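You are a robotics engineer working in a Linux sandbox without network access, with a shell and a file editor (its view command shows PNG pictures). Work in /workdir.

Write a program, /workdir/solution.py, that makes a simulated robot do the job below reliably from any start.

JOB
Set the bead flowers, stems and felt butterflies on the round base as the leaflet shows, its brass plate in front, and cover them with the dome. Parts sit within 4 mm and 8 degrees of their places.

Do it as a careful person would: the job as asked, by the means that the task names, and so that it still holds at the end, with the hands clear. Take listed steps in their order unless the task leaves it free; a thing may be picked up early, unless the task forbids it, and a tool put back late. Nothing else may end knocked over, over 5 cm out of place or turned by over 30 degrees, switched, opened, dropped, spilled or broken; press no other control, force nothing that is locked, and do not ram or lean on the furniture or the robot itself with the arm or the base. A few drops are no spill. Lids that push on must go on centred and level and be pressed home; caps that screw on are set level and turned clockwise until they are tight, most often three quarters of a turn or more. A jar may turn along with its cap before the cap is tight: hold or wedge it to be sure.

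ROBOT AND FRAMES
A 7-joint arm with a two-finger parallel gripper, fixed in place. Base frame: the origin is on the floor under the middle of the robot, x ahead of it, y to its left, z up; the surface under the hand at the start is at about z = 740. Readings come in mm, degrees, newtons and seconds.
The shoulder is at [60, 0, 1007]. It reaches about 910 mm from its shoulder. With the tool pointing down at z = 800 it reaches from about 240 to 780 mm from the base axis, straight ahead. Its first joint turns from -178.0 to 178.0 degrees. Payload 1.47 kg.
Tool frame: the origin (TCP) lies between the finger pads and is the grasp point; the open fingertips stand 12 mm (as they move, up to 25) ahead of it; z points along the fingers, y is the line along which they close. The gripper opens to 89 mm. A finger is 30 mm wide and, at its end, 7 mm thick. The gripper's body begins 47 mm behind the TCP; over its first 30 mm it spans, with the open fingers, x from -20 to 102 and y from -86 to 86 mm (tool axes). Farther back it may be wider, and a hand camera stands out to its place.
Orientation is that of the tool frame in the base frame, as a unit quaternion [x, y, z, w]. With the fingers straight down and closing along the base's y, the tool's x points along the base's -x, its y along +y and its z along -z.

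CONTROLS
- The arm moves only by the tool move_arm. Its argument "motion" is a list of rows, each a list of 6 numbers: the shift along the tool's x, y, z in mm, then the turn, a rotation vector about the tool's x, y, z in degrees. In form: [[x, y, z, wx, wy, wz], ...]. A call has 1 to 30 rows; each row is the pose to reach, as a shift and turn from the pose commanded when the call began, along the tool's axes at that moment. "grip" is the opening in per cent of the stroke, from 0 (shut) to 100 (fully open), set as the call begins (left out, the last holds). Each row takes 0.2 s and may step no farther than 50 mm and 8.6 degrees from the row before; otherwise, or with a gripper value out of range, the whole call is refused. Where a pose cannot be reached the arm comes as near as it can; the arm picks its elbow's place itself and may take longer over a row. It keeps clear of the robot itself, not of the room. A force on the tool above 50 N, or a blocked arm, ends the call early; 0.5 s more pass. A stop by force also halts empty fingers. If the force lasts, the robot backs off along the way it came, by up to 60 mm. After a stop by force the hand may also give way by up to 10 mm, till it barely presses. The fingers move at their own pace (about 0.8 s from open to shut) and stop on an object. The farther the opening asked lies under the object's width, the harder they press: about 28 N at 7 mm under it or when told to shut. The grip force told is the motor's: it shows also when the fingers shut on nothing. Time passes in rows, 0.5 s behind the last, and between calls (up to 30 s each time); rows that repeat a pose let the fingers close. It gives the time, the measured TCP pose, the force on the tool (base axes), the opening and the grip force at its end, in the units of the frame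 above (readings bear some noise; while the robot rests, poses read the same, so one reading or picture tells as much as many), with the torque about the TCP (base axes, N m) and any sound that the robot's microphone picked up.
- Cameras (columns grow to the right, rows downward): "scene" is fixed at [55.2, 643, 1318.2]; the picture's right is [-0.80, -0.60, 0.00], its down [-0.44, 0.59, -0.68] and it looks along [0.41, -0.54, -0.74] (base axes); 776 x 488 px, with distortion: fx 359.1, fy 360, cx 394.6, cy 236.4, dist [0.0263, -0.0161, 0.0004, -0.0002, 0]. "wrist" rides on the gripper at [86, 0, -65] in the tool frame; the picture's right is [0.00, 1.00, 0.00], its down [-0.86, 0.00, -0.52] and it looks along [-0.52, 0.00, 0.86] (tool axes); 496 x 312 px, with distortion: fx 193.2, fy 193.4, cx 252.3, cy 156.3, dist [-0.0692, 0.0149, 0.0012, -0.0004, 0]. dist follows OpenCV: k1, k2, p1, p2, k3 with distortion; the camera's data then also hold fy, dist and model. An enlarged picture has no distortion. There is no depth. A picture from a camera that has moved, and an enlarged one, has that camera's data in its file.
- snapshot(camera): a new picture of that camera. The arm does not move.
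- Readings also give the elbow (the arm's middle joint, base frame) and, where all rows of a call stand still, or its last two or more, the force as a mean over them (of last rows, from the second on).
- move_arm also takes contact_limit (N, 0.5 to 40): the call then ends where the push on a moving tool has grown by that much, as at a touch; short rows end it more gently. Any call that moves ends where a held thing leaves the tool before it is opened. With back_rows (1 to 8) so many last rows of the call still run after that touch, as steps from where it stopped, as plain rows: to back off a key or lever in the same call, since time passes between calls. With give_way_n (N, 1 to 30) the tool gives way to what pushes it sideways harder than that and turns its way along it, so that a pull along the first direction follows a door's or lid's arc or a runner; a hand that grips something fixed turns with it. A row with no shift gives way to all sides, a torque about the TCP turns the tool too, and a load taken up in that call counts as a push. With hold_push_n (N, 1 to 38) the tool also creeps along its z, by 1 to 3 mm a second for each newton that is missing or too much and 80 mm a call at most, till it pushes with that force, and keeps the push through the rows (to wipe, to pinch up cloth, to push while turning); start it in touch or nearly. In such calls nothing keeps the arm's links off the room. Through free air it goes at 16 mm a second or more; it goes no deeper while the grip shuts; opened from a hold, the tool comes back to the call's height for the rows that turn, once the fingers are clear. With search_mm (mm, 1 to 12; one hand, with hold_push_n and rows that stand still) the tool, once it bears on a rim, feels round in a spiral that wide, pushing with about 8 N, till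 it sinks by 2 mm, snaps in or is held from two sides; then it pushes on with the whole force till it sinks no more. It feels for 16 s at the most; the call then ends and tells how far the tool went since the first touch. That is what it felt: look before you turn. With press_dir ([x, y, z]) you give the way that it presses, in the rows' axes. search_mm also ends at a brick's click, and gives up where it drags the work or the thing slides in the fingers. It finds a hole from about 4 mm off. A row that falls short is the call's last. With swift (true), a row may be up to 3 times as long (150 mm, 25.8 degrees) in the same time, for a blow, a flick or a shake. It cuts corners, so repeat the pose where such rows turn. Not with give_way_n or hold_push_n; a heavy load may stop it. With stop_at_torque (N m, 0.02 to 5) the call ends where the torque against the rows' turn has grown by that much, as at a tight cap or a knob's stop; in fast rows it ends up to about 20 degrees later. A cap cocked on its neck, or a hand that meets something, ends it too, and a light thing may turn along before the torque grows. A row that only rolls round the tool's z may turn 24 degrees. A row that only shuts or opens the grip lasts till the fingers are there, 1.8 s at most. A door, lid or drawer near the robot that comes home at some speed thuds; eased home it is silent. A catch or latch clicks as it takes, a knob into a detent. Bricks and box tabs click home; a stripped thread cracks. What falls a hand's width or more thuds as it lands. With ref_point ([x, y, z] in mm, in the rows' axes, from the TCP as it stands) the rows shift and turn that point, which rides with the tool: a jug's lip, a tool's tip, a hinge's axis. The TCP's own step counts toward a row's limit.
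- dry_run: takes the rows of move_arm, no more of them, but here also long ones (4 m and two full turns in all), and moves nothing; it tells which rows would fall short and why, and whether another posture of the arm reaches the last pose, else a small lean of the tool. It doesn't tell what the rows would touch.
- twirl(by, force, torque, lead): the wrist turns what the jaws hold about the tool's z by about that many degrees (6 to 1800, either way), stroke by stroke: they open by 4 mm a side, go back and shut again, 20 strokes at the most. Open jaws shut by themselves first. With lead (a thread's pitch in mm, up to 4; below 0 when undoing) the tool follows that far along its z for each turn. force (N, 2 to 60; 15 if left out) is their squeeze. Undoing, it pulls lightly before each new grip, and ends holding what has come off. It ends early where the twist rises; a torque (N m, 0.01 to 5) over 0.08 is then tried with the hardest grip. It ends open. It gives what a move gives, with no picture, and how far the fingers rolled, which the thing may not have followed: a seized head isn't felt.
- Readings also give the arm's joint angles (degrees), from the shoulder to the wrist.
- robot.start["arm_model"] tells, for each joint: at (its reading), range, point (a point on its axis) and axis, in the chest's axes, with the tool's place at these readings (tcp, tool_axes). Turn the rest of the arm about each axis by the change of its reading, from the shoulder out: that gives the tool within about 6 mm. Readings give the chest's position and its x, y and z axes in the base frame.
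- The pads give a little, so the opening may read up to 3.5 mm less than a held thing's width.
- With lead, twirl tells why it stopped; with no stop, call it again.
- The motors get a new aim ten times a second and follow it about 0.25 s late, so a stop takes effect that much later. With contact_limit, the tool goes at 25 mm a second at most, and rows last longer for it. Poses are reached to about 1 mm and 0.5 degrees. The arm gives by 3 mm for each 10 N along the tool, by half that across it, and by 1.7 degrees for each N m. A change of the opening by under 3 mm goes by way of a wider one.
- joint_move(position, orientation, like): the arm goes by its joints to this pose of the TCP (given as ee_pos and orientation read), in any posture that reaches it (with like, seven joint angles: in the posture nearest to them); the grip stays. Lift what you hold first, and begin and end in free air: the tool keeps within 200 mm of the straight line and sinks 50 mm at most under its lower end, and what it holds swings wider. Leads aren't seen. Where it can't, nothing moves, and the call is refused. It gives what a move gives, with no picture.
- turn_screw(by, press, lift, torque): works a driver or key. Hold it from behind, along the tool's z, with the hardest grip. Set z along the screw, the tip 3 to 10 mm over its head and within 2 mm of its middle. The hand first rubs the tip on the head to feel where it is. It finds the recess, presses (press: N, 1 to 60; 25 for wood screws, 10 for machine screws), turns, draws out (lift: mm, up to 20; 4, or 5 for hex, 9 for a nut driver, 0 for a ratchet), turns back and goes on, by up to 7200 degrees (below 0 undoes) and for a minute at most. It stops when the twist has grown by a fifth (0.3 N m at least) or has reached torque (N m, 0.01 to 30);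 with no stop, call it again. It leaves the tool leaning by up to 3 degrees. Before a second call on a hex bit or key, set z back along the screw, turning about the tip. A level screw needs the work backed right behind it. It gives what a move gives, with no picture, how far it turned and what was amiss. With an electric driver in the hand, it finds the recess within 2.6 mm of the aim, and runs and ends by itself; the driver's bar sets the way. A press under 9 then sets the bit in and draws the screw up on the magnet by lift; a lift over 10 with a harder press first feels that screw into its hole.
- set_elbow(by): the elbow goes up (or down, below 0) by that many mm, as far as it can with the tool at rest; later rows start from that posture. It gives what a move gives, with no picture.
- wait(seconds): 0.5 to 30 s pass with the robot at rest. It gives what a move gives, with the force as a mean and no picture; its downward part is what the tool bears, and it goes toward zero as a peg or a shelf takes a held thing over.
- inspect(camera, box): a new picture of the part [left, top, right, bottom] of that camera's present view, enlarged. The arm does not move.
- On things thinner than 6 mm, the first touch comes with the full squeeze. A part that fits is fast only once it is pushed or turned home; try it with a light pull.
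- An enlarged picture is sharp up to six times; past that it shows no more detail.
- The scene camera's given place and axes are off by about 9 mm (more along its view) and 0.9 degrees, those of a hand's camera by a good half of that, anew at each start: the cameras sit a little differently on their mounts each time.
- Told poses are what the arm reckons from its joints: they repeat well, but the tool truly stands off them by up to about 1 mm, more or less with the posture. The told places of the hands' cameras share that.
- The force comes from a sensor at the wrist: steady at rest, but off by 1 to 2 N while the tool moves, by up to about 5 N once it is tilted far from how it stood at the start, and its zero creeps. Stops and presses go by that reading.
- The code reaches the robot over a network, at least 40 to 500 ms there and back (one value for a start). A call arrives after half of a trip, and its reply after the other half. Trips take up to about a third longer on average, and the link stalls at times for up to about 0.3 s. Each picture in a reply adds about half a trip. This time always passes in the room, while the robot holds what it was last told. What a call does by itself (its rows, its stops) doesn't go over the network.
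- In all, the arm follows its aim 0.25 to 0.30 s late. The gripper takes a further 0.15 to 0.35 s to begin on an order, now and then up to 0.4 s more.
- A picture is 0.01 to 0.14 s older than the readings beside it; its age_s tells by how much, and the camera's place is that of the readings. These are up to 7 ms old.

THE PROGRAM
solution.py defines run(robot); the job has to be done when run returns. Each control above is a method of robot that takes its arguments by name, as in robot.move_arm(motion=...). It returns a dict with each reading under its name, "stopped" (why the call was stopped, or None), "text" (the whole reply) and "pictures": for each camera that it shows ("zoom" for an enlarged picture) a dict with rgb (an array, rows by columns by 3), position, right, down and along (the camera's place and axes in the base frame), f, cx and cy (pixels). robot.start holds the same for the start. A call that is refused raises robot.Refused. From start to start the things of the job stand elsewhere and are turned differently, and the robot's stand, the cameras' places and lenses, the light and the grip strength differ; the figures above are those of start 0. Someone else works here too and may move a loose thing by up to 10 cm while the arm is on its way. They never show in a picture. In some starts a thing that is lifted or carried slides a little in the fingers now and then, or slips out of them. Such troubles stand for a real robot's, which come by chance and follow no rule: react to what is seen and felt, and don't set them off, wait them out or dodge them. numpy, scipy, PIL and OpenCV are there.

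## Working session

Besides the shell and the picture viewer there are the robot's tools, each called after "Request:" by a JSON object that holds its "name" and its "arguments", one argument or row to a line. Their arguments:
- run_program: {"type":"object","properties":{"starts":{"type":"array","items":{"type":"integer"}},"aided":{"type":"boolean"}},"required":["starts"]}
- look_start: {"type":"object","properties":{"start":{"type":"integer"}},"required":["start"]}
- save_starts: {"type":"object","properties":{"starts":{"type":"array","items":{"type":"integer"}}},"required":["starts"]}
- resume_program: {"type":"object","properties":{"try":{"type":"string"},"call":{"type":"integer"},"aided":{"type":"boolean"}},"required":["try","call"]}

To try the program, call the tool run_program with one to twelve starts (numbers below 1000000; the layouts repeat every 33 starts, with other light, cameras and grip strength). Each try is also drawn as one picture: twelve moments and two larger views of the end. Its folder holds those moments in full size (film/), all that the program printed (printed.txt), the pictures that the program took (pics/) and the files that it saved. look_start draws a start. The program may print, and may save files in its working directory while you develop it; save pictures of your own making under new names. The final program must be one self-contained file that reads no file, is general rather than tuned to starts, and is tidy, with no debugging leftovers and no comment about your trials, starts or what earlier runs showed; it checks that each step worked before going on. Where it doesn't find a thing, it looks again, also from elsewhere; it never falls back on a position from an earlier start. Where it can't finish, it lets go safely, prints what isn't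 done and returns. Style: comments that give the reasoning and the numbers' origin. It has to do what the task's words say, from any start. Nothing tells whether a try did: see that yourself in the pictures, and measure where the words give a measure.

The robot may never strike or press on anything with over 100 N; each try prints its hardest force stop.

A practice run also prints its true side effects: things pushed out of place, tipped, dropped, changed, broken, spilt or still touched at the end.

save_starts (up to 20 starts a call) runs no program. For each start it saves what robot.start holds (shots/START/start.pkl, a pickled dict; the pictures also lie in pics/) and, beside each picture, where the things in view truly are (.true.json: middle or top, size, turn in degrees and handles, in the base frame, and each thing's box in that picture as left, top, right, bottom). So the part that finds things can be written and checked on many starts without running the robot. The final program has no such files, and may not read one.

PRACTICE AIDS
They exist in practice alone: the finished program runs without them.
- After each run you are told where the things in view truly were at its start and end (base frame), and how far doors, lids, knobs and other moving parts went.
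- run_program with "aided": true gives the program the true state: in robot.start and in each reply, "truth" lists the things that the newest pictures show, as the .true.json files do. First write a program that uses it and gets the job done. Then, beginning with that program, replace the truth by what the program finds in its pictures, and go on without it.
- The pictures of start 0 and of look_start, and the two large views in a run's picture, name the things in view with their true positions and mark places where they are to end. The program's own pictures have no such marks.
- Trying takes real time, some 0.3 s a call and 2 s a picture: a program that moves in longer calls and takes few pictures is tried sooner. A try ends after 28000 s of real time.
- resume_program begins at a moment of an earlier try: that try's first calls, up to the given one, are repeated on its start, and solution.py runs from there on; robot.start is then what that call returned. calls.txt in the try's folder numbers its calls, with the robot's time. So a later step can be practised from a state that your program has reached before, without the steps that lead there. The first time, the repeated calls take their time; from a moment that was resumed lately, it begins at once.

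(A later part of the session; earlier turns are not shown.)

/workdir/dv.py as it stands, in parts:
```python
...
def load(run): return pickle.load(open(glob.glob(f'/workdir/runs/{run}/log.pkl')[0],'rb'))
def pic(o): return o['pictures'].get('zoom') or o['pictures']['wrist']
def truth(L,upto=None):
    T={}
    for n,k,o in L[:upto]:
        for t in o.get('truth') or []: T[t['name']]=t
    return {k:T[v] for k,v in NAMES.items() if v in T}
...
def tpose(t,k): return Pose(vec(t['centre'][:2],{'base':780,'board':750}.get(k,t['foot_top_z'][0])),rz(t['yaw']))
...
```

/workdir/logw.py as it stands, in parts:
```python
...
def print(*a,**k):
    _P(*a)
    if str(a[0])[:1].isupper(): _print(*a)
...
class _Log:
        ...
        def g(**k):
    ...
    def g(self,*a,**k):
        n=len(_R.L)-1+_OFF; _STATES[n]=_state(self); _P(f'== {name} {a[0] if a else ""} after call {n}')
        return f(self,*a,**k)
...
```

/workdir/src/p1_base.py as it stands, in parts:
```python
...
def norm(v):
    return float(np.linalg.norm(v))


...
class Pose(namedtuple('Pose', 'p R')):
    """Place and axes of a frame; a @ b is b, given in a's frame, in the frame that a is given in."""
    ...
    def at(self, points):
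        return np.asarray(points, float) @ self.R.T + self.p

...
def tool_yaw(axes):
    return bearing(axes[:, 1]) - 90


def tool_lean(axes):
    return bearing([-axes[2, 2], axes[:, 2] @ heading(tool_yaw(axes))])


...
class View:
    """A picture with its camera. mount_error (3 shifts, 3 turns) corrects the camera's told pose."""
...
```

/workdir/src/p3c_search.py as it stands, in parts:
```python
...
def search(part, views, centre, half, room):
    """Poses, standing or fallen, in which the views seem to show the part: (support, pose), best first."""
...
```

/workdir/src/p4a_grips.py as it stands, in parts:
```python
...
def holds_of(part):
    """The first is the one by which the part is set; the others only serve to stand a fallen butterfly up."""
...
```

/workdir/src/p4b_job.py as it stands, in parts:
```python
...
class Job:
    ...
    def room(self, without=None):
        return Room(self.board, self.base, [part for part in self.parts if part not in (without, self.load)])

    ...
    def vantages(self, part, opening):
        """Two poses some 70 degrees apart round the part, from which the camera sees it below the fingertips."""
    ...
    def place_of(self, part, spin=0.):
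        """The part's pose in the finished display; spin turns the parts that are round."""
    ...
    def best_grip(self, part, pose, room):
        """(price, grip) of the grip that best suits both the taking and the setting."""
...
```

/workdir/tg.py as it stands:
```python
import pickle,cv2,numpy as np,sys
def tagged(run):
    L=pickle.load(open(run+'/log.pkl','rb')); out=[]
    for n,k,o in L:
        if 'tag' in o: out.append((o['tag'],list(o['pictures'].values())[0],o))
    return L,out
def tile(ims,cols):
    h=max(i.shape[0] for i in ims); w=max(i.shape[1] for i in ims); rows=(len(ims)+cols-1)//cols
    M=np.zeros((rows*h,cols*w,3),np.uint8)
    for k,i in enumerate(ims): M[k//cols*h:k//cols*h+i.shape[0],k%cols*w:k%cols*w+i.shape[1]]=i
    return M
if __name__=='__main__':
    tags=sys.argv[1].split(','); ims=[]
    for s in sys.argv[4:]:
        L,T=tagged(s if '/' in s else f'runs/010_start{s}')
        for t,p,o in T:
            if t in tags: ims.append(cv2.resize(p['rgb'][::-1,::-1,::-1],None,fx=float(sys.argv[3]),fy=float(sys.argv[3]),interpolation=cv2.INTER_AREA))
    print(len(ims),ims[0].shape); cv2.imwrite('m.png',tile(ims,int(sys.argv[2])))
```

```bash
            tried = []
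            for views in self.scans():
                found = [pose for score, pose in search(part, views, self.board.p, 560, self.room())
                         if score > .8 * SEEN and not self.taken(part, pose)]
                for pose in found[:4]:
                    if all(norm(pose.at(part.spot) - spot) > 15 for spot in tried):
                        tried.append(pose.at(part.spot))
                        print('candidate', part, pose.p.round(1), round(pose.tilt))  # DEV
                        yield pose

        for part.pose in candidates():
            for _ in range(3):
                views = part.pose and reachable_at_all(part.pose.p) and self.examine(part)
                if views:
                    return views
            part.pose = None
        part.tries += 3
        raise Trouble(f'{part} is nowhere to be seen')

    # ------------------------------------------------------------------------------ planning

    def place_of(self, part, spin=0.):
        """The part's pose in the finished display; spin turns the parts that are round."""
        if part.kind == 'dome':
            origin = -LEDGE_DROP * UP
        elif part.kind == 'butterfly':
            origin, spin = HOLES[part.stem.name] + (STEM_LENGTHS[part.stem.name] - HOLE_DEPTH - SOCKET_DEPTH) * UP, 0
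        else:
            origin = HOLES[part.name] - HOLE_DEPTH * UP
        return self.base @ Pose(origin, rz(spin))

    def best_place(self, part, held, room):
        """(price, spin) of the best turn in which the part, so held, can be set."""
        width, options = holds_of(part)[0].width, []
        for spin in range(0, 1 if part.kind == 'butterfly' else 360, 15):
            tool = self.place_of(part, spin) @ held.inverse()
            # A pin that is let go half way into its hole drops home.
            price = room.price(tool, width + 10, 125 if part.kind == 'dome' else 40, width, 8 * part.has_pin)
            options.append((price + self.rolling(tool), spin))
        return min(options, key=first)

    def taking(self, part, pose, grip, room):
        """Price of taking the part at that pose with that grip."""
        tool, width = pose @ grip.tool, grip.hold.width
        price = room.price(tool, width + MARGIN, 30, width, 1 * (pose.tilt < 15))
        if price == np.inf or part.kind == 'butterfly' and hand_gap(grip.tool, width + 3, part.body) < 0:
            return np.inf
        again = sum(norm(tool.p - old.p) < 25 and norm(rotvec(tool.R.T @ old.R)) < 25 for old in part.failed)
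        return price + self.rolling(tool) + 2 * again

    def best_grip(self, part, pose, room):
        """(price, grip) of the grip that best suits both the taking and the setting."""
        best, hold = (np.inf, None), holds_of(part)[0]
        # Leaning further back, the part would hide from the camera what it goes into.
        grips = [(grip.price + abs(grip.lean - hold.lean) / 20, grip) for grip in grips_of(part, pose)
                 if grip.hold.width == hold.width and -24 <= grip.lean <= 48 and (part.has_pin or pose.tilt < 15)]
        for price, grip in sorted(grips, key=first):
            # Taking and setting cost at least 0.8 each.
            if price + 1.6 < best[0]:
                price += self.taking(part, pose, grip, room)
                if price + .8 < best[0]:
                    best = min(best, (price + self.best_place(part, grip.tool.inverse(), room)[0], grip), key=first)
        return best

    def rescue_grip(self, part, room):
        """The best grip to fetch a part that cannot be set from how it lies, and to put it down better."""
        best = (np.inf, None)
        for grip in grips_of(part, part.pose):
            if grip.price < best[0]:
                price = grip.price + self.taking(part, part.pose, grip, room)
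                if price < best[0]:
                    amiss = laid(part, part.pose @ grip.tool, grip.tool.inverse())[0]
                    best = min(best, (price + amiss / 6, grip), key=first)
        if best[1] is None:
            raise Trouble(f'the hand has no room to take {part}')
        return best[1]

    def free_place(self):
        """A pose on open felt for the held part, from which it can be taken again."""
        part, room = self.load, self.room()
        axes = laid(part, self.arm.pose, self.held)[1]
        spots = []
        for x, y in product(range(-300, 301, 30), range(-120, 121, 30)):
            spot = vec(self.board.at([x, y, 0])[:2], room.felt)
            flat = [radius for radius in (30, 45, 60, 80, 100) if not np.any(room.floor(spot + ring(radius)) - room.felt)]
            free = np.linalg.norm((room.points - spot)[:, :2], axis=1).min()
            spots.append((min(free, max(flat, default=0)) * (room.floor(spot[None])[0] == room.felt), spot))
        options = []
        for (free, spot), yaw in product(ranked(spots)[:8], range(0, 360, 30)):
            turn = rz(yaw) @ axes
            middle = turn @ (part.body.min(0) + part.body.max(0)) / 2
            pose = Pose(spot - vec(middle[:2], (part.body @ turn[2]).min()), turn)
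            price = room.price(pose @ self.held.inverse(), self.hold.width + 10, 30, self.hold.width, 6)
            if room.part_gap(part, pose) > 8 and room.headroom(pose.at(part.body)) > -1:
                options.append((price + 100 / max(free, 1), pose))
        options = [option for option in sorted(options, key=first)[:16] if option[0] < np.inf]
        if not options:
            raise Trouble(f'there is no free place for {part}')
        return min(options, key=lambda option: option[0] + min(self.best_grip(part, option[1], room)[0], 20))[1]

    # ------------------------------------------------------------------------------ taking a part

    def fit_held(self, part, pose, view):
        """The pose that one view gives for a part between the pads, where it is free to slide and to nod."""
        frame = Pose(pose.at(self.hold.point), rz(tool_yaw(view.tool.R)))
        pitch = .3 if part.kind == 'dome' else 3
        return fit(part.shape, pose, [view], (.5, .7, 1.5, pitch / 2, pitch, 2 * (part.kind == 'butterfly')), 3, frame)

    def measure_held(self, view=None):
        """Updates the held part's pose in the tool frame, and tells by how many mm its origin has moved."""
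        part, before = self.load, self.held
        if abs(self.arm.opening - self.hold.width) > 5:
            raise Trouble(f'{part} has slipped')
        view = view or self.close_up(part, self.arm.pose @ before, 14)
        expected = view.tool @ before.shifted(-self.skew)
        pivot, slides, guesses = expected.at(self.hold.point), np.arange(13.)[:, None] * -UP, []
        shifts = view.project(pivot + slides) - view.project(pivot)
        for nod in [0] if part.kind == 'dome' else range(-60, 61, 3):
            pose = expected.turned(rot(nod * view.tool.R[:, 1]), pivot)
            # It takes a clearly better match to believe in a slide or a nod.
            scores = supports(part.shape, pose, view, shifts) + .015 * slides[:, 2] - .015 * abs(nod) ** .7
            guesses.append((scores.max(), pose.shifted(slides[scores.argmax()])))
        pose = self.fit_held(part, max(guesses, key=first)[1], view)
        score = support(part.shape, pose, view)
        print('held', part, round(score, 2), 'moved', ((pose.p - expected.p) @ rz(tool_yaw(view.tool.R))).round(2), 'rot', (rotvec(pose.R @ expected.R.T) @ rz(tool_yaw(view.tool.R))).round(1))  # DEV
        if score < .8 * SEEN:
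            raise Trouble(f'{part} is not seen in the fingers')
        self.held = (view.tool.inverse() @ pose).shifted(self.skew)
        return norm(self.held.p - before.p)

    def take_hold(self, part, grip, views):
        """Brings the open fingers round the part, looks at it once more from there, and shuts them."""
        arm, self.hold, room = self.arm, grip.hold, self.room(part)

        def aim():
            tool = part.pose @ grip.tool
            return tool.shifted(max(.8 - room.hand_headroom(tool, self.hold.width), 0) * UP)

        tool = aim()
        part.failed.append(tool)
        print('grip', part, self.hold.width, 'yaw', round(tool_yaw(tool.R)), 'lean', round(tool_lean(tool.R)), 'own', round(grip.lean), (grip.tool.inverse().at(self.hold.point)).round(1))  # DEV
        rise = part.pose.at(part.body)[:, 2].max() - part.pose.at(self.hold.point)[2] + 18
        self.travel(tool.shifted(rise * UP), self.hold.width + MARGIN)
        if arm.go(tool, speed=25, contact_limit=4) and not arm.near(tool, 2.5):
            raise Trouble(f'the fingers met something beside {part}')
        beside, before = self.close_up(part, part.pose, 8), part.pose
        part.pose = part.fit(before, views + [beside], 2, 1, 3)
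        print('beside', part, round(part.support(part.pose, beside), 2), (part.pose.at(part.spot) - before.at(part.spot)).round(2), round(part.pose.tilt, 1))  # DEV
        if part.support(part.pose, beside) < .8 * SEEN:
            raise Trouble(f'{part} is not between the fingers')
        if not arm.near(aim(), .7):
            arm.go(aim(), speed=15, contact_limit=4)
        # One view tells distance by size alone. What it makes of a butterfly's known pose is its bias, to be taken off.
        sight = unit(part.pose.at(part.spot) - beside.eye.p)
        bias = (self.fit_held(part, part.pose, beside).at(part.spot) - part.pose.at(part.spot)) @ sight
        self.skew = -bias * sight @ beside.tool.R * (part.kind == 'butterfly')
        arm.grip(0)
        self.load, self.held = part, arm.pose.inverse() @ part.pose
        if not -5 < arm.opening - self.hold.width < 3:
            raise Trouble(f'the fingers shut to {arm.opening} mm on {part}, which is {self.hold.width} mm wide')

    def lift(self):
        """Slowly and straight up, out of the rack or off the peg."""
        self.arm.move(self.arm.pose.shifted(22 * UP), speed=25)

    def pick(self, part):
        """Takes the part so that it can be set; one that lies badly is first put down in a better way."""
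        for _ in range(4):
            views, room = self.locate(part), self.room(part)
            price, grip = self.best_grip(part, part.pose, room)
            print('plan', part, round(price, 2))  # DEV
            self.take_hold(part, grip if price < 14 else self.rescue_grip(part, room), views)
            self.lift()
            if price < 14:
                return
            self.put_down()
        raise Trouble(f'{part} cannot be taken so that it can be set')

    # ------------------------------------------------------------------------------ setting a part

    def bring(self, pose, **options):
        """Moves the held part to the pose; returns why it did not get there, or None."""
        stopped = self.arm.go(pose @ self.held.inverse(), **options)
        if self.arm.opening < self.hold.width - 5:
            raise Trouble(f'{self.load} has slipped')
        return stopped

    def let_go(self):
        """Opens and rises straight. A first small opening keeps a stem from tipping as the pads spring back."""
        arm, part, width = self.arm, self.load, self.arm.opening
        part.pose = arm.pose @ self.held
        self.load = self.held = None
        arm.grip(width + 3.5)
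        arm.grip(width + 10)
        arm.move(arm.pose.shifted(25 * UP), speed=40)

    def put_down(self):
        """Puts the held part on open felt."""
        pose = self.free_place()
        print('put down', self.load, pose.p.round(), round(pose.tilt))  # DEV
        self.travel(pose.shifted(25 * UP) @ self.held.inverse())
        self.bring(pose.shifted(-2 * UP), speed=10, contact_limit=2)
        self.let_go()

    def see_hole(self, name, view):
        """Shifts the base's pose so that the hole lies where the view shows it."""
        expected = self.base.at(HOLES[name])
        points, score = hole_map(view, expected, 9)
        score *= np.linalg.norm(points - expected, axis=-1) < 3.5
        if score.max() < .15:
            raise Trouble('the hole is not seen where it should be')
        shift = hole_centre(view, points[np.unravel_index(score.argmax(), score.shape)]) - expected
        print('hole', name, round(float(score.max()), 2), shift.round(2))  # DEV
        self.move_base(self.base.shifted(shift))

    def measure_stem(self, stem, views):
        """A stem has play in its hole, so its lean is fitted, about the middle of the part in the hole."""
        place = self.place_of(stem)
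        pose = stem.pose if norm(stem.pose.p - place.p) < 2 else place
        stem.pose = fit(stem.shape_at(pose), pose, views, (.5, .5, .3, 3, 3, 0), 4, Pose(place.p + 8 * UP, UPRIGHT))
        print('stem', stem, round(stem.support(stem.pose, views[-1]), 2), (stem.pose.at(stem.spot) - place.at(stem.spot)).round(2))  # DEV
        if stem.support(stem.pose, views[-1]) < .6 * SEEN:
            stem.done = False
            raise Trouble(f'{stem} is not seen in its hole')

    def enter(self, mouth):
        """Lowers the held part 5 mm past the pose mouth, and tells how far past it came.

        It goes at 5 mm/s, since a stop takes effect 0.3 s late. A pin may push the base into line, which
        takes 3 N; a butterfly would turn in the fingers under more than that.
        """
        self.bring(mouth.shifted(3 * UP), speed=40)
        rows = [mouth.shifted(-down * UP) @ self.held.inverse() for down in np.arange(-2, 5.1)]
        self.arm.send(rows, contact_limit=6 if self.load.has_pin else 3)
        return mouth.p[2] - (self.arm.pose @ self.held).p[2]

    def seat(self, place):
        """Lowers the held part to just over its seat, or as far as the hand has room, and lets it go."""
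        short = .8 - self.room().hand_headroom(place @ self.held.inverse(), self.arm.opening)
        self.bring(place.shifted(max(short, .5) * UP), speed=10, contact_limit=6)
        print('seat', self.load, ((self.arm.pose @ self.held).p - place.p).round(2), self.arm.force)  # DEV
        self.let_go()

    def hover(self, part, height):
        """Brings the held part height mm over its place, looks at it and at the base, and tells the spin chosen."""
        for _ in range(4):
            price, spin = self.best_place(part, self.held, self.room())
            if price == np.inf:
                self.put_down()
                raise Trouble(f'the hand has no room to set {part} as it is held')
            self.travel(drawn_in(self.place_of(part, spin).shifted(height * UP) @ self.held.inverse()))
            moved = self.measure_held()
            if not self.track_base():
                self.refind_base()
            elif moved < 4:
                return spin
        raise Trouble(f'{part} or the base does not keep still')

    def insert(self, part):
        """Sets a flower or stem in its hole, or a butterfly on its stem."""
        arm, stem = self.arm, part.stem
        spin, views = self.hover(part, 70), []
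        if stem:
            views = [self.close_up(stem, stem.pose, 10)]
            self.measure_stem(stem, views)

        def mouth():
            """The part's pose as it is about to go in."""
            place = self.place_of(part, spin)
            return Pose(stem.pose.at(STEM_LENGTHS[stem.name] * UP) if stem else place.p + HOLE_DEPTH * UP, place.R)

        # A pin finds its hole from 0.7 mm off. After two misses, the aim goes round in steps of about twice that.
        for attempt, offset in enumerate([(0, 0), (0, 0), (1.2, 0), (-1.2, 0), (0, 1.2), (0, -1.2), (2.4, 0), (-2.4, 0)]):
            # High enough that the pin's foot and the hole's ring stand apart in the picture.
            for height in (12, 9, 15) if stem else (22, 28, 18):
                self.travel(mouth().shifted(height * UP) @ self.held.inverse())
                points = np.r_[(arm.pose @ self.held).at(part.points), mouth().at(ring(8, -22 if stem else 0))]
                view = arm.zoom((points.min(0) + points.max(0)) / 2, .42 * np.ptp(points[:, 2]) + 16)
                if self.measure_held(view) < 1.5:
                    break
            if stem:
                self.measure_stem(stem, views + [view])
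            else:
                self.see_hole(part.name, view)
            offset = rz(tool_yaw(arm.pose.R)) @ vec(offset, 0)
            depth = self.enter(mouth().shifted(offset))
            print('enter', part, attempt, round(depth, 2), arm.force)  # DEV
            if depth > 3.5:
                return self.seat(self.place_of(part, spin).shifted(offset))
            # Rim met rim. The picture cannot tell a shift along the line of sight, but the height of the touch does.
            sight = unit(mouth().p - view.eye.p)
            shift = np.clip((depth - .6) / sight[2], -2.5, 2.5) * sight @ arm.pose.R * (attempt == 0)
            self.skew, self.held = self.skew + shift, self.held.shifted(shift)
            arm.move(arm.pose.shifted(6 * UP))
        self.put_down()
        raise Trouble(f'{part} does not go in')

    def cover(self, dome):
        """Lowers the dome over the butterflies, which leave it 19 mm all round, onto the base's ledge."""
        place = self.place_of(dome, self.hover(dome, 135))
        self.bring(place.shifted(125 * UP))
        if self.bring(place.shifted(13 * UP), speed=25, contact_limit=3):
            raise Trouble('the dome met something on its way down')
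        self.bring(place.shifted(-3 * UP), speed=6, contact_limit=3)
        print('dome down', ((self.arm.pose @ self.held).p - place.p).round(1), self.arm.force)  # DEV
        self.let_go()

    # ------------------------------------------------------------------------------ checking and mending

    def misplacement(self, part, pose):
        """How far the pose is off the part's place, as a share of the job's 4 mm and 8 degrees."""
        place = self.place_of(part, pose.yaw - self.base.yaw)
        return max(norm(pose.at(part.spot) - place.at(part.spot)) / 4, norm(rotvec(pose.R @ place.R.T)) / 8)

    def confirm(self, part):
        """Looks at a part that has been let go, and moves it upright while it leans in its seat."""
        for attempt in range(4):
            views = self.examine(part)
            if not views:
                raise Trouble(f'{part} is not seen in its place')
            if not self.track_base():
                self.refind_base()
            place, off = self.place_of(part, part.pose.yaw - self.base.yaw), self.misplacement(part, part.pose)
            print('check', part, round(off, 2), (part.pose.at(part.spot) - place.at(part.spot)).round(1), rotvec(part.pose.R @ place.R.T).round(1))  # DEV
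            # A stem's lean is made good together with its butterfly's, but spoils the aim if it is great.
            if off < .6 + .1 * attempt or part.kind == 'dome' and off < .9:
                break
            seated = abs(part.pose.p[2] - place.p[2]) < 3 and norm(part.pose.p - place.p) < 9 and part.pose.tilt < 15
            grip = self.best_grip(part, part.pose, self.room(part))[1]
            if not (seated and grip) or part.kind == 'dome':
                raise Trouble(f'{part} is not in its seat')
            if attempt == 3:
                print(f'Leaning in its seat: {part}, by {4 * off:.1f} mm')
                break
            # A butterfly takes its stem along.
            part.failed.clear()
            self.take_hold(part, grip, views)
            self.bring(place.shifted(1.5 * UP), speed=5)
            self.seat(place)
        part.done = True

    def review(self):
        """Before the dome goes on: looks again at the flowers and butterflies, and closely at any that seems off."""
        views = []
        for turn in (-35, 35):
            yaw = self.board.yaw + 270 + turn
            self.travel(drawn_in(Pose(self.base.p + 150 * UP + 40 * heading(yaw), tool_axes(yaw))), OPEN)
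            views.append(self.arm.zoom(self.base.p + 30 * UP, 85))
        if not self.track_base():
            self.refind_base()
        for part in self.parts:
            if part.done and part.kind in ('flower', 'butterfly'):
                pose = part.fit(part.pose, views, 2, 2, 5)
                print('review', part, [round(part.support(pose, view), 2) for view in views], round(self.misplacement(part, pose), 2))  # DEV
                if max(part.support(pose, view) for view in views) < SEEN or self.misplacement(part, pose) > .75:
                    part.done = False
                    self.confirm(part)

    def turn_base(self):
        """Turns the base's plate to the board's front.

        The base is too wide to grip. The open fingers' edges push two flowers' heads in opposite ways instead,
        like a pin spanner, while the hand circles the base's middle.
        """
        arm, flowers = self.arm, [part for part in self.parts if part.kind == 'flower' and part.done]
        for _ in range(10):
            turn = wrap(self.board.yaw - self.base.yaw)
            if abs(turn) < 4:
                return
            way, stroke, room, options = np.sign(turn), np.clip(turn, -45, 45), self.room(), []
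            for pair in permutations(flowers, 2):
                one, other = (self.place_of(flower).raised_to(self.base.p[2]).p for flower in pair)
                # A head lies half a finger's width and its own radius beside the middle of a finger's 7 mm edge.
                middle, half, beside = (one + other) / 2, norm(one - other) / 2, 15 + 15.2
                opening = 2 * (np.sqrt(half ** 2 - beside ** 2) - 3.5)
                yaw = bearing(one - other) - 90 - way * np.degrees(np.arcsin(beside / half))
                touch = Pose(middle + (fingertip(opening) + 2.5) * UP, tool_axes(yaw))
                rows = [touch.turned(rz(angle), self.base.p) for angle in np.linspace(0, stroke, int(abs(stroke) / 2) + 2)]
                rows = [rows[0].turned(rz(-6 * way), middle), *rows, rows[-1].turned(rz(-6 * way), rows[-1].p)]
                others = Room(self.board, self.base, [part for part in self.parts if part not in flowers])
                price = max(others.price(row, opening, 30) + 9 * (abs(posture(row)[1]) > 168) for row in rows)
                options.append((price + self.rolling(rows[0]), rows, opening))
            price, rows, opening = min(options, key=first, default=(np.inf, None, None))
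            if price == np.inf:
                raise Trouble('the hand has no room to turn the base')
            self.travel(rows[0].shifted(20 * UP), opening)
            if arm.go(rows[0], speed=20, contact_limit=4):
                raise Trouble('the fingers met something between the flowers')
            arm.send(rows[1:-1], contact_limit=15)
            print('turned', round(stroke), arm.force)  # DEV
            arm.move(arm.pose.turned(rz(-6 * way), arm.pose.p))
            arm.move(arm.pose.shifted(25 * UP), speed=40)
            self.move_base(self.base.turned(rz(stroke), self.base.p))
            self.travel(drawn_in(Pose(self.base.p + 110 * UP + 50 * heading(tool_yaw(arm.pose.R)), arm.pose.R)))
            if not self.track_base(4):
                self.refind_base()
        raise Trouble('the base does not turn')

    # ------------------------------------------------------------------------------ the whole

    def set_part(self, part):
        if self.load not in (None, part):
            self.put_down()
        if not self.load:
            self.pick(part)
        if part.kind == 'dome':
            self.cover(part)
        else:
            self.insert(part)
        part.failed.clear()
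        self.confirm(part)

    def recover(self):
        """Gets clear after a step that failed. What still hangs in the fingers is put down."""
        arm = self.arm
        if self.load:
            arm.grip(0)
            if arm.opening < 2.5:
                self.load.failed.clear()
                self.load = self.held = None
        if not self.load and arm.opening > 2.5:
            arm.grip(min(arm.opening + 6, OPEN))
        arm.go(drawn_in(arm.pose.shifted((130 if self.load is self.parts[-1] else 40) * UP)), speed=40)
        if self.load:
            self.put_down()

    def attempt(self, step, *arguments):
        """Runs a step and tells whether it worked; if not, it says why and gets clear."""
        try:
            step(*arguments)
            return True
        except Trouble as trouble:
            print('Trouble:', trouble)
        for _ in range(3):
            try:
                self.recover()
                break
            except Trouble as trouble:
                print('Trouble in getting clear:', trouble)
        return False

    def prepare(self):
        self.find_base()
        self.calibrate()
        self.find_board()
        self.survey()

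    def set_parts(self, parts):
        """Sets the parts in their order; a butterfly waits for its stem."""
        while waiting := [part for part in parts if not part.done and part.tries < TRIES
                          and (not part.stem or part.stem.done)]:
            waiting[0].tries += 1
            self.attempt(self.set_part, waiting[0])

    def work(self):
        """Returns what is not done."""
        if not (self.board or any(self.attempt(self.prepare) for _ in range(3))):
            return ['the whole display']
        self.set_parts(self.parts[:3])
        any(self.attempt(self.turn_base) for _ in range(3))
        for _ in range(3):
            self.set_parts(self.parts[:-1])
            if self.attempt(self.review):
                break
        self.set_parts(self.parts)
        self.attempt(self.travel, self.overhead(self.base.p, self.board.yaw + 270, -8), OPEN)
        turned_off = ["the base's plate in front"] * (abs(wrap(self.board.yaw - self.base.yaw)) > 8)
        return [str(part) for part in self.parts if not part.done] + turned_off


def run(robot):
    left = Job(robot).work()
    print('Not done: ' + ', '.join(left) if left else 'Done: all parts are set and covered.')
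E
python - <<'E'
s=open('/workdir/src/p2_arm.py').read()
s=s.replace('''def drawn_in(pose):''','''def reachable_at_all(point):
    return 230 < norm(point[:2]) and norm((point - SHOULDER)[:2]) < 880


def drawn_in(pose):''')
open('/workdir/src/p2_arm.py','w').write(s)
l=open('/workdir/logw.py').read()
l=l.replace("who=sys._getframe(1).f_code.co_name","who=sys._getframe(1).f_code.co_name\n    if who in('fit','settle'): who+='_'+sys._getframe(2).f_code.co_name.strip('<>')")
open('/workdir/logw.py','w').write(l)
E
sed -i "s/'base':BASE/'base':RIM+PLATE/" dv.py; sed -i "s#/workdir/src/p\[1-3\]\*.py#/workdir/src/p*.py#" dv.py; ./mk.sh
```

```text
1775 solution.py
```

```bash
cd /workdir && cat > t13.py <<'E'
from dv import *
run='013_start5'; L=load(run); S=pickle.load(open(f'runs/{run}/states.pkl','rb')); T=truth(L,30); s=S[min(S)]
class R: start=L[0][2]; Refused=Exception
j=Job(R); j.base,j.board=Pose(*s['base']),Pose(*s['board']); j.arm.mount_error,j.arm.gains=s['me'],s['gains']
calls=[i for i,(n,k,o) in enumerate(L[:27]) if n=='inspect'][-6:]
V=[View(pic(L[c][2]),s['me'],s['gains']) for c in calls]
for p in j.parts:
    t0=time.time(); F=search(p,V,j.board.p,520,j.room()); tp=tpose(T[p.name],p.name)
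    print(p,round(time.time()-t0,1),[(round(a,2),round(norm(q.at(p.spot)-tp.at(p.spot))),round(q.tilt)) for a,q in F[:5]])
for p in j.parts: p.pose=tpose(T[p.name],p.name)
for p in j.parts:
    t0=time.time(); pr,g=j.best_grip(p,p.pose,j.room(p)); t1=time.time(); v=j.vantages(p,holds_of(p)[0].width+16)
    tool=p.pose@g.tool
    print(p,round(pr,2),round(tool_yaw(tool.R)),round(tool_lean(tool.R)),round(t1-t0,1),[(round(tool_yaw(x.R)),round(tool_lean(x.R)),round(x.p[2]-p.pose.at(p.spot)[2])) for x in v],round(time.time()-t1,1))
    p.pose=j.place_of(p); p.done=True
    v=j.vantages(p,holds_of(p)[0].width+16); print('    set:',[(round(tool_yaw(x.R)),round(tool_lean(x.R)),round(x.p[2]-p.pose.at(p.spot)[2])) for x in v])
E
python t13.py
```

```text
the red flower 1.5 [(0.92, 2, 1), (0.86, 22, 177), (0.81, 12, 56), (0.79, 2, 2), (0.74, 2, 4)]
the yellow flower 2.5 [(0.88, 1, 1), (0.88, 1, 1), (0.69, 23, 179), (0.67, 1, 1), (0.65, 14, 56)]
the pink flower 1.1 [(0.97, 1, 2), (0.97, 1, 2), (0.96, 2, 3), (0.95, 2, 1), (0.91, 12, 56)]
the short stem 1.2 [(0.67, 1, 4), (0.66, 1, 3), (0.6, 1, 2), (0.51, 2, 1), (0.51, 35, 88)]
the medium stem 11.4 [(0.7, 2, 1), (0.52, 63, 87), (0.44, 78, 87), (0.36, 124, 87), (0.35, 54, 87)]
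the long stem 12.6 [(0.35, 120, 87), (0.31, 82, 88), (0.3, 398, 86), (0.29, 398, 87), (0.28, 270, 0)]
the orange butterfly 25.6 [(0.72, 1, 1), (0.37, 43, 56), (0.36, 29, 62), (0.31, 30, 55), (0.28, 35, 54)]
the blue butterfly 4.5 [(0.76, 1, 0), (0.76, 1, 1), (0.73, 1, 1), (0.38, 27, 52), (0.33, 23, 51)]
the purple butterfly 3.4 [(0.79, 1, 0), (0.79, 1, 1), (0.46, 22, 51), (0.31, 26, 60), (0.31, 26, 60)]
the dome 0.7 [(0.82, 2, 0), (0.82, 2, 0), (0.46, 290, 0), (0.41, 221, 0), (0.35, 272, 0)]
the red flower 2.4 45 0 0.5 [(-90, 0, 55), (-165, 0, 85)] 0.4
    set: [(0, 0, 55), (-75, 0, 55)]
the yellow flower 2.24 75 0 1.4 [(-60, 0, 55), (-135, 0, 85)] 0.3
    set: [(0, 0, 55), (-75, 0, 55)]
the pink flower 1.63 -30 0 1.4 [(-15, 0, 55), (-90, 0, 55)] 0.3
    set: [(-15, 0, 55), (-90, 0, 55)]
the short stem 1.72 -15 0 0.8 [(-150, 0, 55), (-225, 0, 85)] 0.3
    set: [(-15, 0, 55), (-90, 0, 55)]
the medium stem 1.6 30 0 0.6 [(30, 0, 55), (-45, 0, 55)] 0.3
    set: [(0, 0, 55), (-75, 0, 55)]
the long stem 1.62 15 0 0.5 [(15, 0, 55), (-60, 0, 55)] 0.3
    set: [(0, 0, 55), (-75, 0, 55)]
the orange butterfly 4.34 45 22 0.1 [(15, 0, 55), (-60, 0, 55)] 0.2
    set: [(-15, 0, 55), (-90, 0, 55)]
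the blue butterfly 2.95 45 22 0.1 [(15, 0, 55), (-60, 0, 55)] 0.3
    set: [(0, 0, 55), (-75, 0, 55)]
the purple butterfly 2.75 45 22 0.1 [(15, 0, 55), (-60, 0, 55)] 0.3
    set: [(0, 0, 55), (-75, 0, 55)]
the dome 1.61 -30 0 1.9 [(-30, 0, 55), (-105, 0, 55)] 0.4
    set: [(0, 0, 55), (-75, 0, 55)]
```

```bash
cd /workdir && ls && wc -l src/*.py logw.py && cat mk.sh tr.sh
```

```text
cal.pkl
cal0.py
core0.py
dv.py
gains.pkl
lib0.py
logw.py
m.png
m2.png
m3.png
meas.py
mk.sh
mont.py
pics
runs
shots
solution.py
src
src_v1
start0
t1.py
t10.py
t11.py
t12.py
t13.py
t2.py
t3.py
t4.py
t5.py
t6.py
t7.py
t8.py
t9.py
tab.py
tg.py
th.py
tour.py
tr.sh
vf.py
  180 src/p1_base.py
  154 src/p2_arm.py
  108 src/p3a_base.py
  227 src/p3b_shapes.py
  132 src/p3c_search.py
  101 src/p3d_room.py
   60 src/p4a_grips.py
  731 src/p4b_job.py
   82 logw.py
 1775 total
#!/bin/bash
cd /workdir; cat src/p*.py logw.py > solution.py; python -m pyflakes solution.py 2>/dev/null; python -c "import ast;ast.parse(open('solution.py').read())"; wc -l solution.py
#!/bin/bash
# tr.sh run [pattern]: the program's notes, plus stops
cd /workdir/runs; grep -E "^[a-zA-Z]|stopped|TEXT|Error|File" $1*/trace.txt | grep -v "^survey" | cut -c1-170
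```

```bash
cd /workdir && cat src/p1_base.py src/p2_arm.py
```

```text
"""Dome display: flowers, stems and butterflies go on the walnut base, and the dome over them.

Everything is found with the wrist camera. A part is looked at before it is gripped, measured
in the fingers before it is put down, and measured again once it has been let go.
Lengths are in mm, angles in degrees, forces in N.
"""
from collections import namedtuple
from itertools import combinations, permutations, product

import cv2
import numpy as np
from scipy.ndimage import map_coordinates
from scipy.optimize import least_squares
from scipy.spatial.transform import Rotation


class Trouble(Exception):
    """A step did not work out; the text says what was seen or felt."""


# ---------------------------------------------------------------------------------- geometry

UP = np.array([0., 0., 1.])


def vec(*parts):
    return np.hstack(parts).astype(float)


def first(items):
    return items[0]


def ranked(pairs):
    """(score, thing) pairs, the highest score first."""
    return sorted(pairs, key=first, reverse=True)


def norm(v):
    return float(np.linalg.norm(v))


def unit(v):
    return v / np.maximum(np.linalg.norm(v, axis=-1, keepdims=True), 1e-9)


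def wrap(angle):
    return (angle + 180) % 360 - 180


def rot(rotation_vector):
    return Rotation.from_rotvec(rotation_vector, degrees=True).as_matrix()


def rotvec(matrix):
    return Rotation.from_matrix(matrix).as_rotvec(degrees=True)


def rz(angle):
    return rot([0, 0, angle])


def heading(angle):
    return rz(angle)[:, 0]


def bearing(v):
    return float(np.degrees(np.arctan2(v[1], v[0])))


def ring(radius, z=0., n=24):
    a = np.arange(n) * 2 * np.pi / n
    return np.c_[radius * np.cos(a), radius * np.sin(a), np.full(n, z)]


class Pose(namedtuple('Pose', 'p R')):
    """Place and axes of a frame; a @ b is b, given in a's frame, in the frame that a is given in."""

    def __matmul__(self, other):
        return Pose(self.p + self.R @ other.p, self.R @ other.R)

    def inverse(self):
        return Pose(-self.R.T @ self.p, self.R.T)

    def at(self, points):
        return np.asarray(points, float) @ self.R.T + self.p

    def shifted(self, by):
        return Pose(self.p + by, self.R)

    def turned(self, turn, point):
        """After the turn (a matrix) about a point."""
        return Pose(point + turn @ (self.p - point), turn @ self.R)

    def raised_to(self, z):
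        return Pose(vec(self.p[:2], z), self.R)

    @property
    def yaw(self):
        """Turn about the vertical of a frame that stands about upright."""
        return bearing([self.R[0, 0] + self.R[1, 1], self.R[1, 0] - self.R[0, 1]])

    @property
    def tilt(self):
        return float(np.degrees(np.arccos(np.clip(self.R[2, 2], -1, 1))))


def tool_axes(yaw, lean=0.):
    """Fingers down, the camera looking toward the bearing yaw, the fingers leaning that way too."""
    return rz(yaw) @ rot([0, -lean, 0]) @ np.diag([-1., 1., -1.])


def tool_yaw(axes):
    return bearing(axes[:, 1]) - 90


def tool_lean(axes):
    return bearing([-axes[2, 2], axes[:, 2] @ heading(tool_yaw(axes))])


def fingertip(opening):
    """The fingers swing on 55 mm links: their tips are 12 mm ahead of the TCP when open, 25 at most."""
    return 55 * np.sqrt(1 - ((opening / 2 - 9) / 55) ** 2) - 30


# ---------------------------------------------------------------------------------- camera

# The wrist camera's told place in the tool frame (columns: right, down, along).
MOUNT = Pose(vec(86.35, 0, -65.25), np.array([[0, -.85599, -.517], [1, 0, 0], [0, -.517, .85599]]))


class View:
    """A picture with its camera. mount_error (3 shifts, 3 turns) corrects the camera's told pose."""

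    def __init__(self, picture, mount_error=(0,) * 6, gains=(1, 1, 1)):
        self.rgb = picture['rgb'].astype(np.float32) * np.float32(gains)
        self.smooth = cv2.GaussianBlur(self.rgb, (0, 0), .8)
        self.maps = {}
        self.f = vec(picture['f'], picture.get('fy') or picture['f'])
        self.centre = vec(picture['cx'], picture['cy'])
        self.dist = picture.get('dist')
        self.size = vec(self.rgb.shape[1::-1])
        axes = np.stack([picture[k] for k in ('right', 'down', 'along')], 1)
        self.told = Pose(vec(picture['position']), Rotation.from_matrix(axes).as_matrix())
        self.tool = self.told @ MOUNT.inverse()
        self.correct(mount_error)

    def correct(self, mount_error):
        self.eye = self.told @ Pose(vec(mount_error[:3]), rot(mount_error[3:6]))
        return self

    def depth(self, points):
        return (points - self.eye.p) @ self.eye.R[:, 2]

    def project(self, points):
        q = (points - self.eye.p) @ self.eye.R
        z = np.maximum(q[..., 2], 1.)
        x, y = np.clip(q[..., 0] / z, -3, 3), np.clip(q[..., 1] / z, -3, 3)
        if self.dist is not None:
            k1, k2, p1, p2, k3 = self.dist
            r = np.minimum(x * x + y * y, 3.)
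            g = 1 + r * (k1 + r * (k2 + r * k3))
            x, y = (x * g + 2 * p1 * x * y + p2 * (r + 2 * x * x),
                    y * g + p1 * (r + 2 * y * y) + 2 * p2 * x * y)
        return np.stack([x, y], -1) * self.f + self.centre

    def inside(self, pixels, margin=2):
        return ((pixels >= margin) & (pixels <= self.size - 1 - margin)).all(-1)

    def sample(self, image, pixels):
        """Values of an image of this view at an (n, m, 2) array of pixels; 0 off the picture."""
        return cv2.remap(image, pixels.astype(np.float32), None, cv2.INTER_LINEAR)


def grid(centre, half, step):
    """Level square of points around centre, as a (rows, columns, 3) array; x grows with the column."""
    g = np.arange(-int(half / step), int(half / step) + 1) * float(step)
    x, y = np.meshgrid(g, g)
    return np.stack([x, y, 0 * x], -1) + centre



# ---------------------------------------------------------------------------------- arm

# From the arm model: the shoulder's place, the stretched length from there to the wrist joint,
# and the way from the wrist joint to the TCP across and along the tool.
SHOULDER = vec(60, 0, 1007)
ARM_LENGTH, WRIST_ACROSS, WRIST_ALONG = 649., 76., 247.
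OPEN = 88.8
STILL = [0.] * 6


def outward(point):
    return bearing(point - SHOULDER)


def posture(pose):
    """Distance from shoulder to wrist joint, and the last joint's angle, with the elbow straight up."""
    along = pose.R[:, 2]
    flange = pose.p - WRIST_ALONG * along - SHOULDER
    # Over the table the forearm points outward and some 25 degrees down.
    forearm = unit(flange * [1, 1, 0]) - .45 * UP
    across = unit(forearm - (forearm @ along) * along)
    roll = -bearing([across @ pose.R[:, 0], across @ pose.R[:, 1]])
    return norm(flange - WRIST_ACROSS * across), roll


def reachable(pose):
    """Keeps 12 mm off the stretched arm, and as far out as the task's 240 mm for the folded one."""
    return 200 < posture(pose)[0] < ARM_LENGTH - 12 and norm(pose.p[:2]) > 250


def reachable_at_all(point):
    return 230 < norm(point[:2]) and norm((point - SHOULDER)[:2]) < 880


def drawn_in(pose):
    """The pose, brought toward the robot as far as the arm's length asks."""
    for _ in range(8):
        pose = pose.shifted(-heading(outward(pose.p)) * max(posture(pose)[0] - (ARM_LENGTH - 13), 0))
    return pose


class Arm:
    """Moves in the base frame, the grip in mm, and pictures with a corrected camera."""

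    def __init__(self, robot):
        self.robot = robot
        self.lens = robot.start['pictures']['wrist']
        self.mount_error = np.zeros(6)
        self.gains = np.ones(3)
        self._read(robot.start)

    def _read(self, reply, aim=None):
        self.opening = reply['gripper_width']
        self.force = vec(reply['contact_force'])
        self.roll = reply['joint angles'][6]
        self.pose = Pose(vec(reply['ee_pos']), Rotation.from_quat(reply['orientation']).as_matrix())
        # Rows count from the commanded pose, so an aim that was reached beats the noisy reading.
        if aim and self.near(aim, 2):
            self.pose = aim
        return reply['stopped']

    def _call(self, control, aim=None, **arguments):
        try:
            return self._read(getattr(self.robot, control)(**arguments), aim)
        except self.robot.Refused as refusal:
            raise Trouble(f'the arm refused a move: {refusal}') from None

    def near(self, pose, mm):
        return norm(pose.p - self.pose.p) < mm and norm(rotvec(pose.R.T @ self.pose.R)) < .6 * mm

    def send(self, poses, opening=None, **options):
        """One call with a row for each pose. Returns why it was stopped, or None."""
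        back = self.pose.inverse()
        rows = [vec(q.p, rotvec(q.R)).tolist() for q in (back @ pose for pose in poses)]
        if opening is not None:
            options['grip'] = float(np.clip(100 * opening / OPEN, 0, 100))
        return self._call('move_arm', poses[-1], motion=rows, **options)

    def _swing(self, start, goal):
        """Turn about the vertical from start to goal, the way round that the last joint allows.

        The joint ends at 175 degrees; the arm makes up some 25 more by moving its elbow aside.
        """
        turn = wrap(tool_yaw(goal.R) - tool_yaw(start.R))
        now = self.roll + wrap(posture(start)[1] - self.roll)
        about = now - turn + wrap(outward(goal.p) - outward(start.p))
        then = about + wrap(posture(goal)[1] - about)
        return turn + 360 * np.sign(then) * (abs(then) > 200)

    def way(self, start, goal, speed=160., turn_rate=35.):
        """The rows of a straight move, cut into calls that each start and end softly."""
        swing = self._swing(start, goal)
        rest = rotvec(start.R.T @ rz(-swing) @ goal.R)
        angle = abs(swing) + norm(rest)
        # A row takes 0.2 s; one call takes 30 rows, two of which go to the soft start and end.
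        rows = max(norm(goal.p - start.p) / (.2 * speed), angle / (.2 * turn_rate), 1)
        calls = int(np.ceil(max(rows / 26, angle / 170)))
        n = int(np.ceil(rows / calls)) + 2
        steps = np.minimum(np.minimum(np.arange(n), np.arange(n)[::-1]) * .34 + .33, 1) if n > 3 else np.ones(2)
        return [[drawn_in(Pose(start.p + s * (goal.p - start.p), rz(s * swing) @ start.R @ rot(s * rest)))
                 for s in (call + np.cumsum(steps) / steps.sum()) / calls] for call in range(calls)]

    def go(self, goal, speed=160., **options):
        """Straight move. Returns why it ended early, or None."""
        for poses in self.way(self.pose, goal, speed):
            stopped = self.send(poses, **options)
            if not stopped and not self.near(poses[-1], 4):
                self.rest()
                stopped = None if self.near(poses[-1], 4) else 'it fell short'
            if stopped:
                return stopped
        return None

    def move(self, goal, **options):
        """A move that has to arrive."""
        stopped = self.go(goal, **options)
        if stopped:
            raise Trouble(f'a move ended early ({stopped})')

    def unfold(self, goal):
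        """Goes by the joints, into the posture with the elbow up and the wrist unflipped."""
        self._call('joint_move', position=goal.p.tolist(), orientation=Rotation.from_matrix(goal.R).as_quat().tolist(),
                   like=[outward(goal.p), 15, 0, 95, 0, 80, posture(goal)[1]])

    def grip(self, opening):
        """Opening 0 squeezes with the full force."""
        self.send([self.pose], opening)

    def rest(self):
        self._call('wait', self.pose, seconds=.5)

    def _view(self, picture):
        view = View(picture, self.mount_error, self.gains)
        # The camera's told pose is steadier than the TCP's. But each move misses anew by some 0.3 mm,
        # so only a part of this miss tells of the commanded pose.
        off, share = self.pose.inverse() @ view.tool, .35 if self.near(view.tool, 2) else 1
        self.pose = self.pose @ Pose(share * off.p, rot(share * rotvec(off.R)))
        return view

    def snapshot(self):
        return self._view(self.robot.snapshot(camera='wrist')['pictures']['wrist'])

    def zoom(self, point, half):
        """Enlarged picture that shows half mm above and below the point."""
        eye = self.pose @ MOUNT
        wide = View(dict(self.lens, position=eye.p, right=eye.R[:, 0], down=eye.R[:, 1], along=eye.R[:, 2]),
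                    self.mount_error)
        share = np.clip(2 * wide.f[1] * half / max(wide.depth(point), 1) / wide.size[1], 1 / 6, 1)
        reach = share * wide.size / 2
        middle = np.clip(wide.project(point), reach, wide.size - reach)
        box = [int(round(x)) for x in vec(middle - reach, middle + reach)]
        return self._view(self.robot.inspect(camera='wrist', box=box)['pictures']['zoom'])
```

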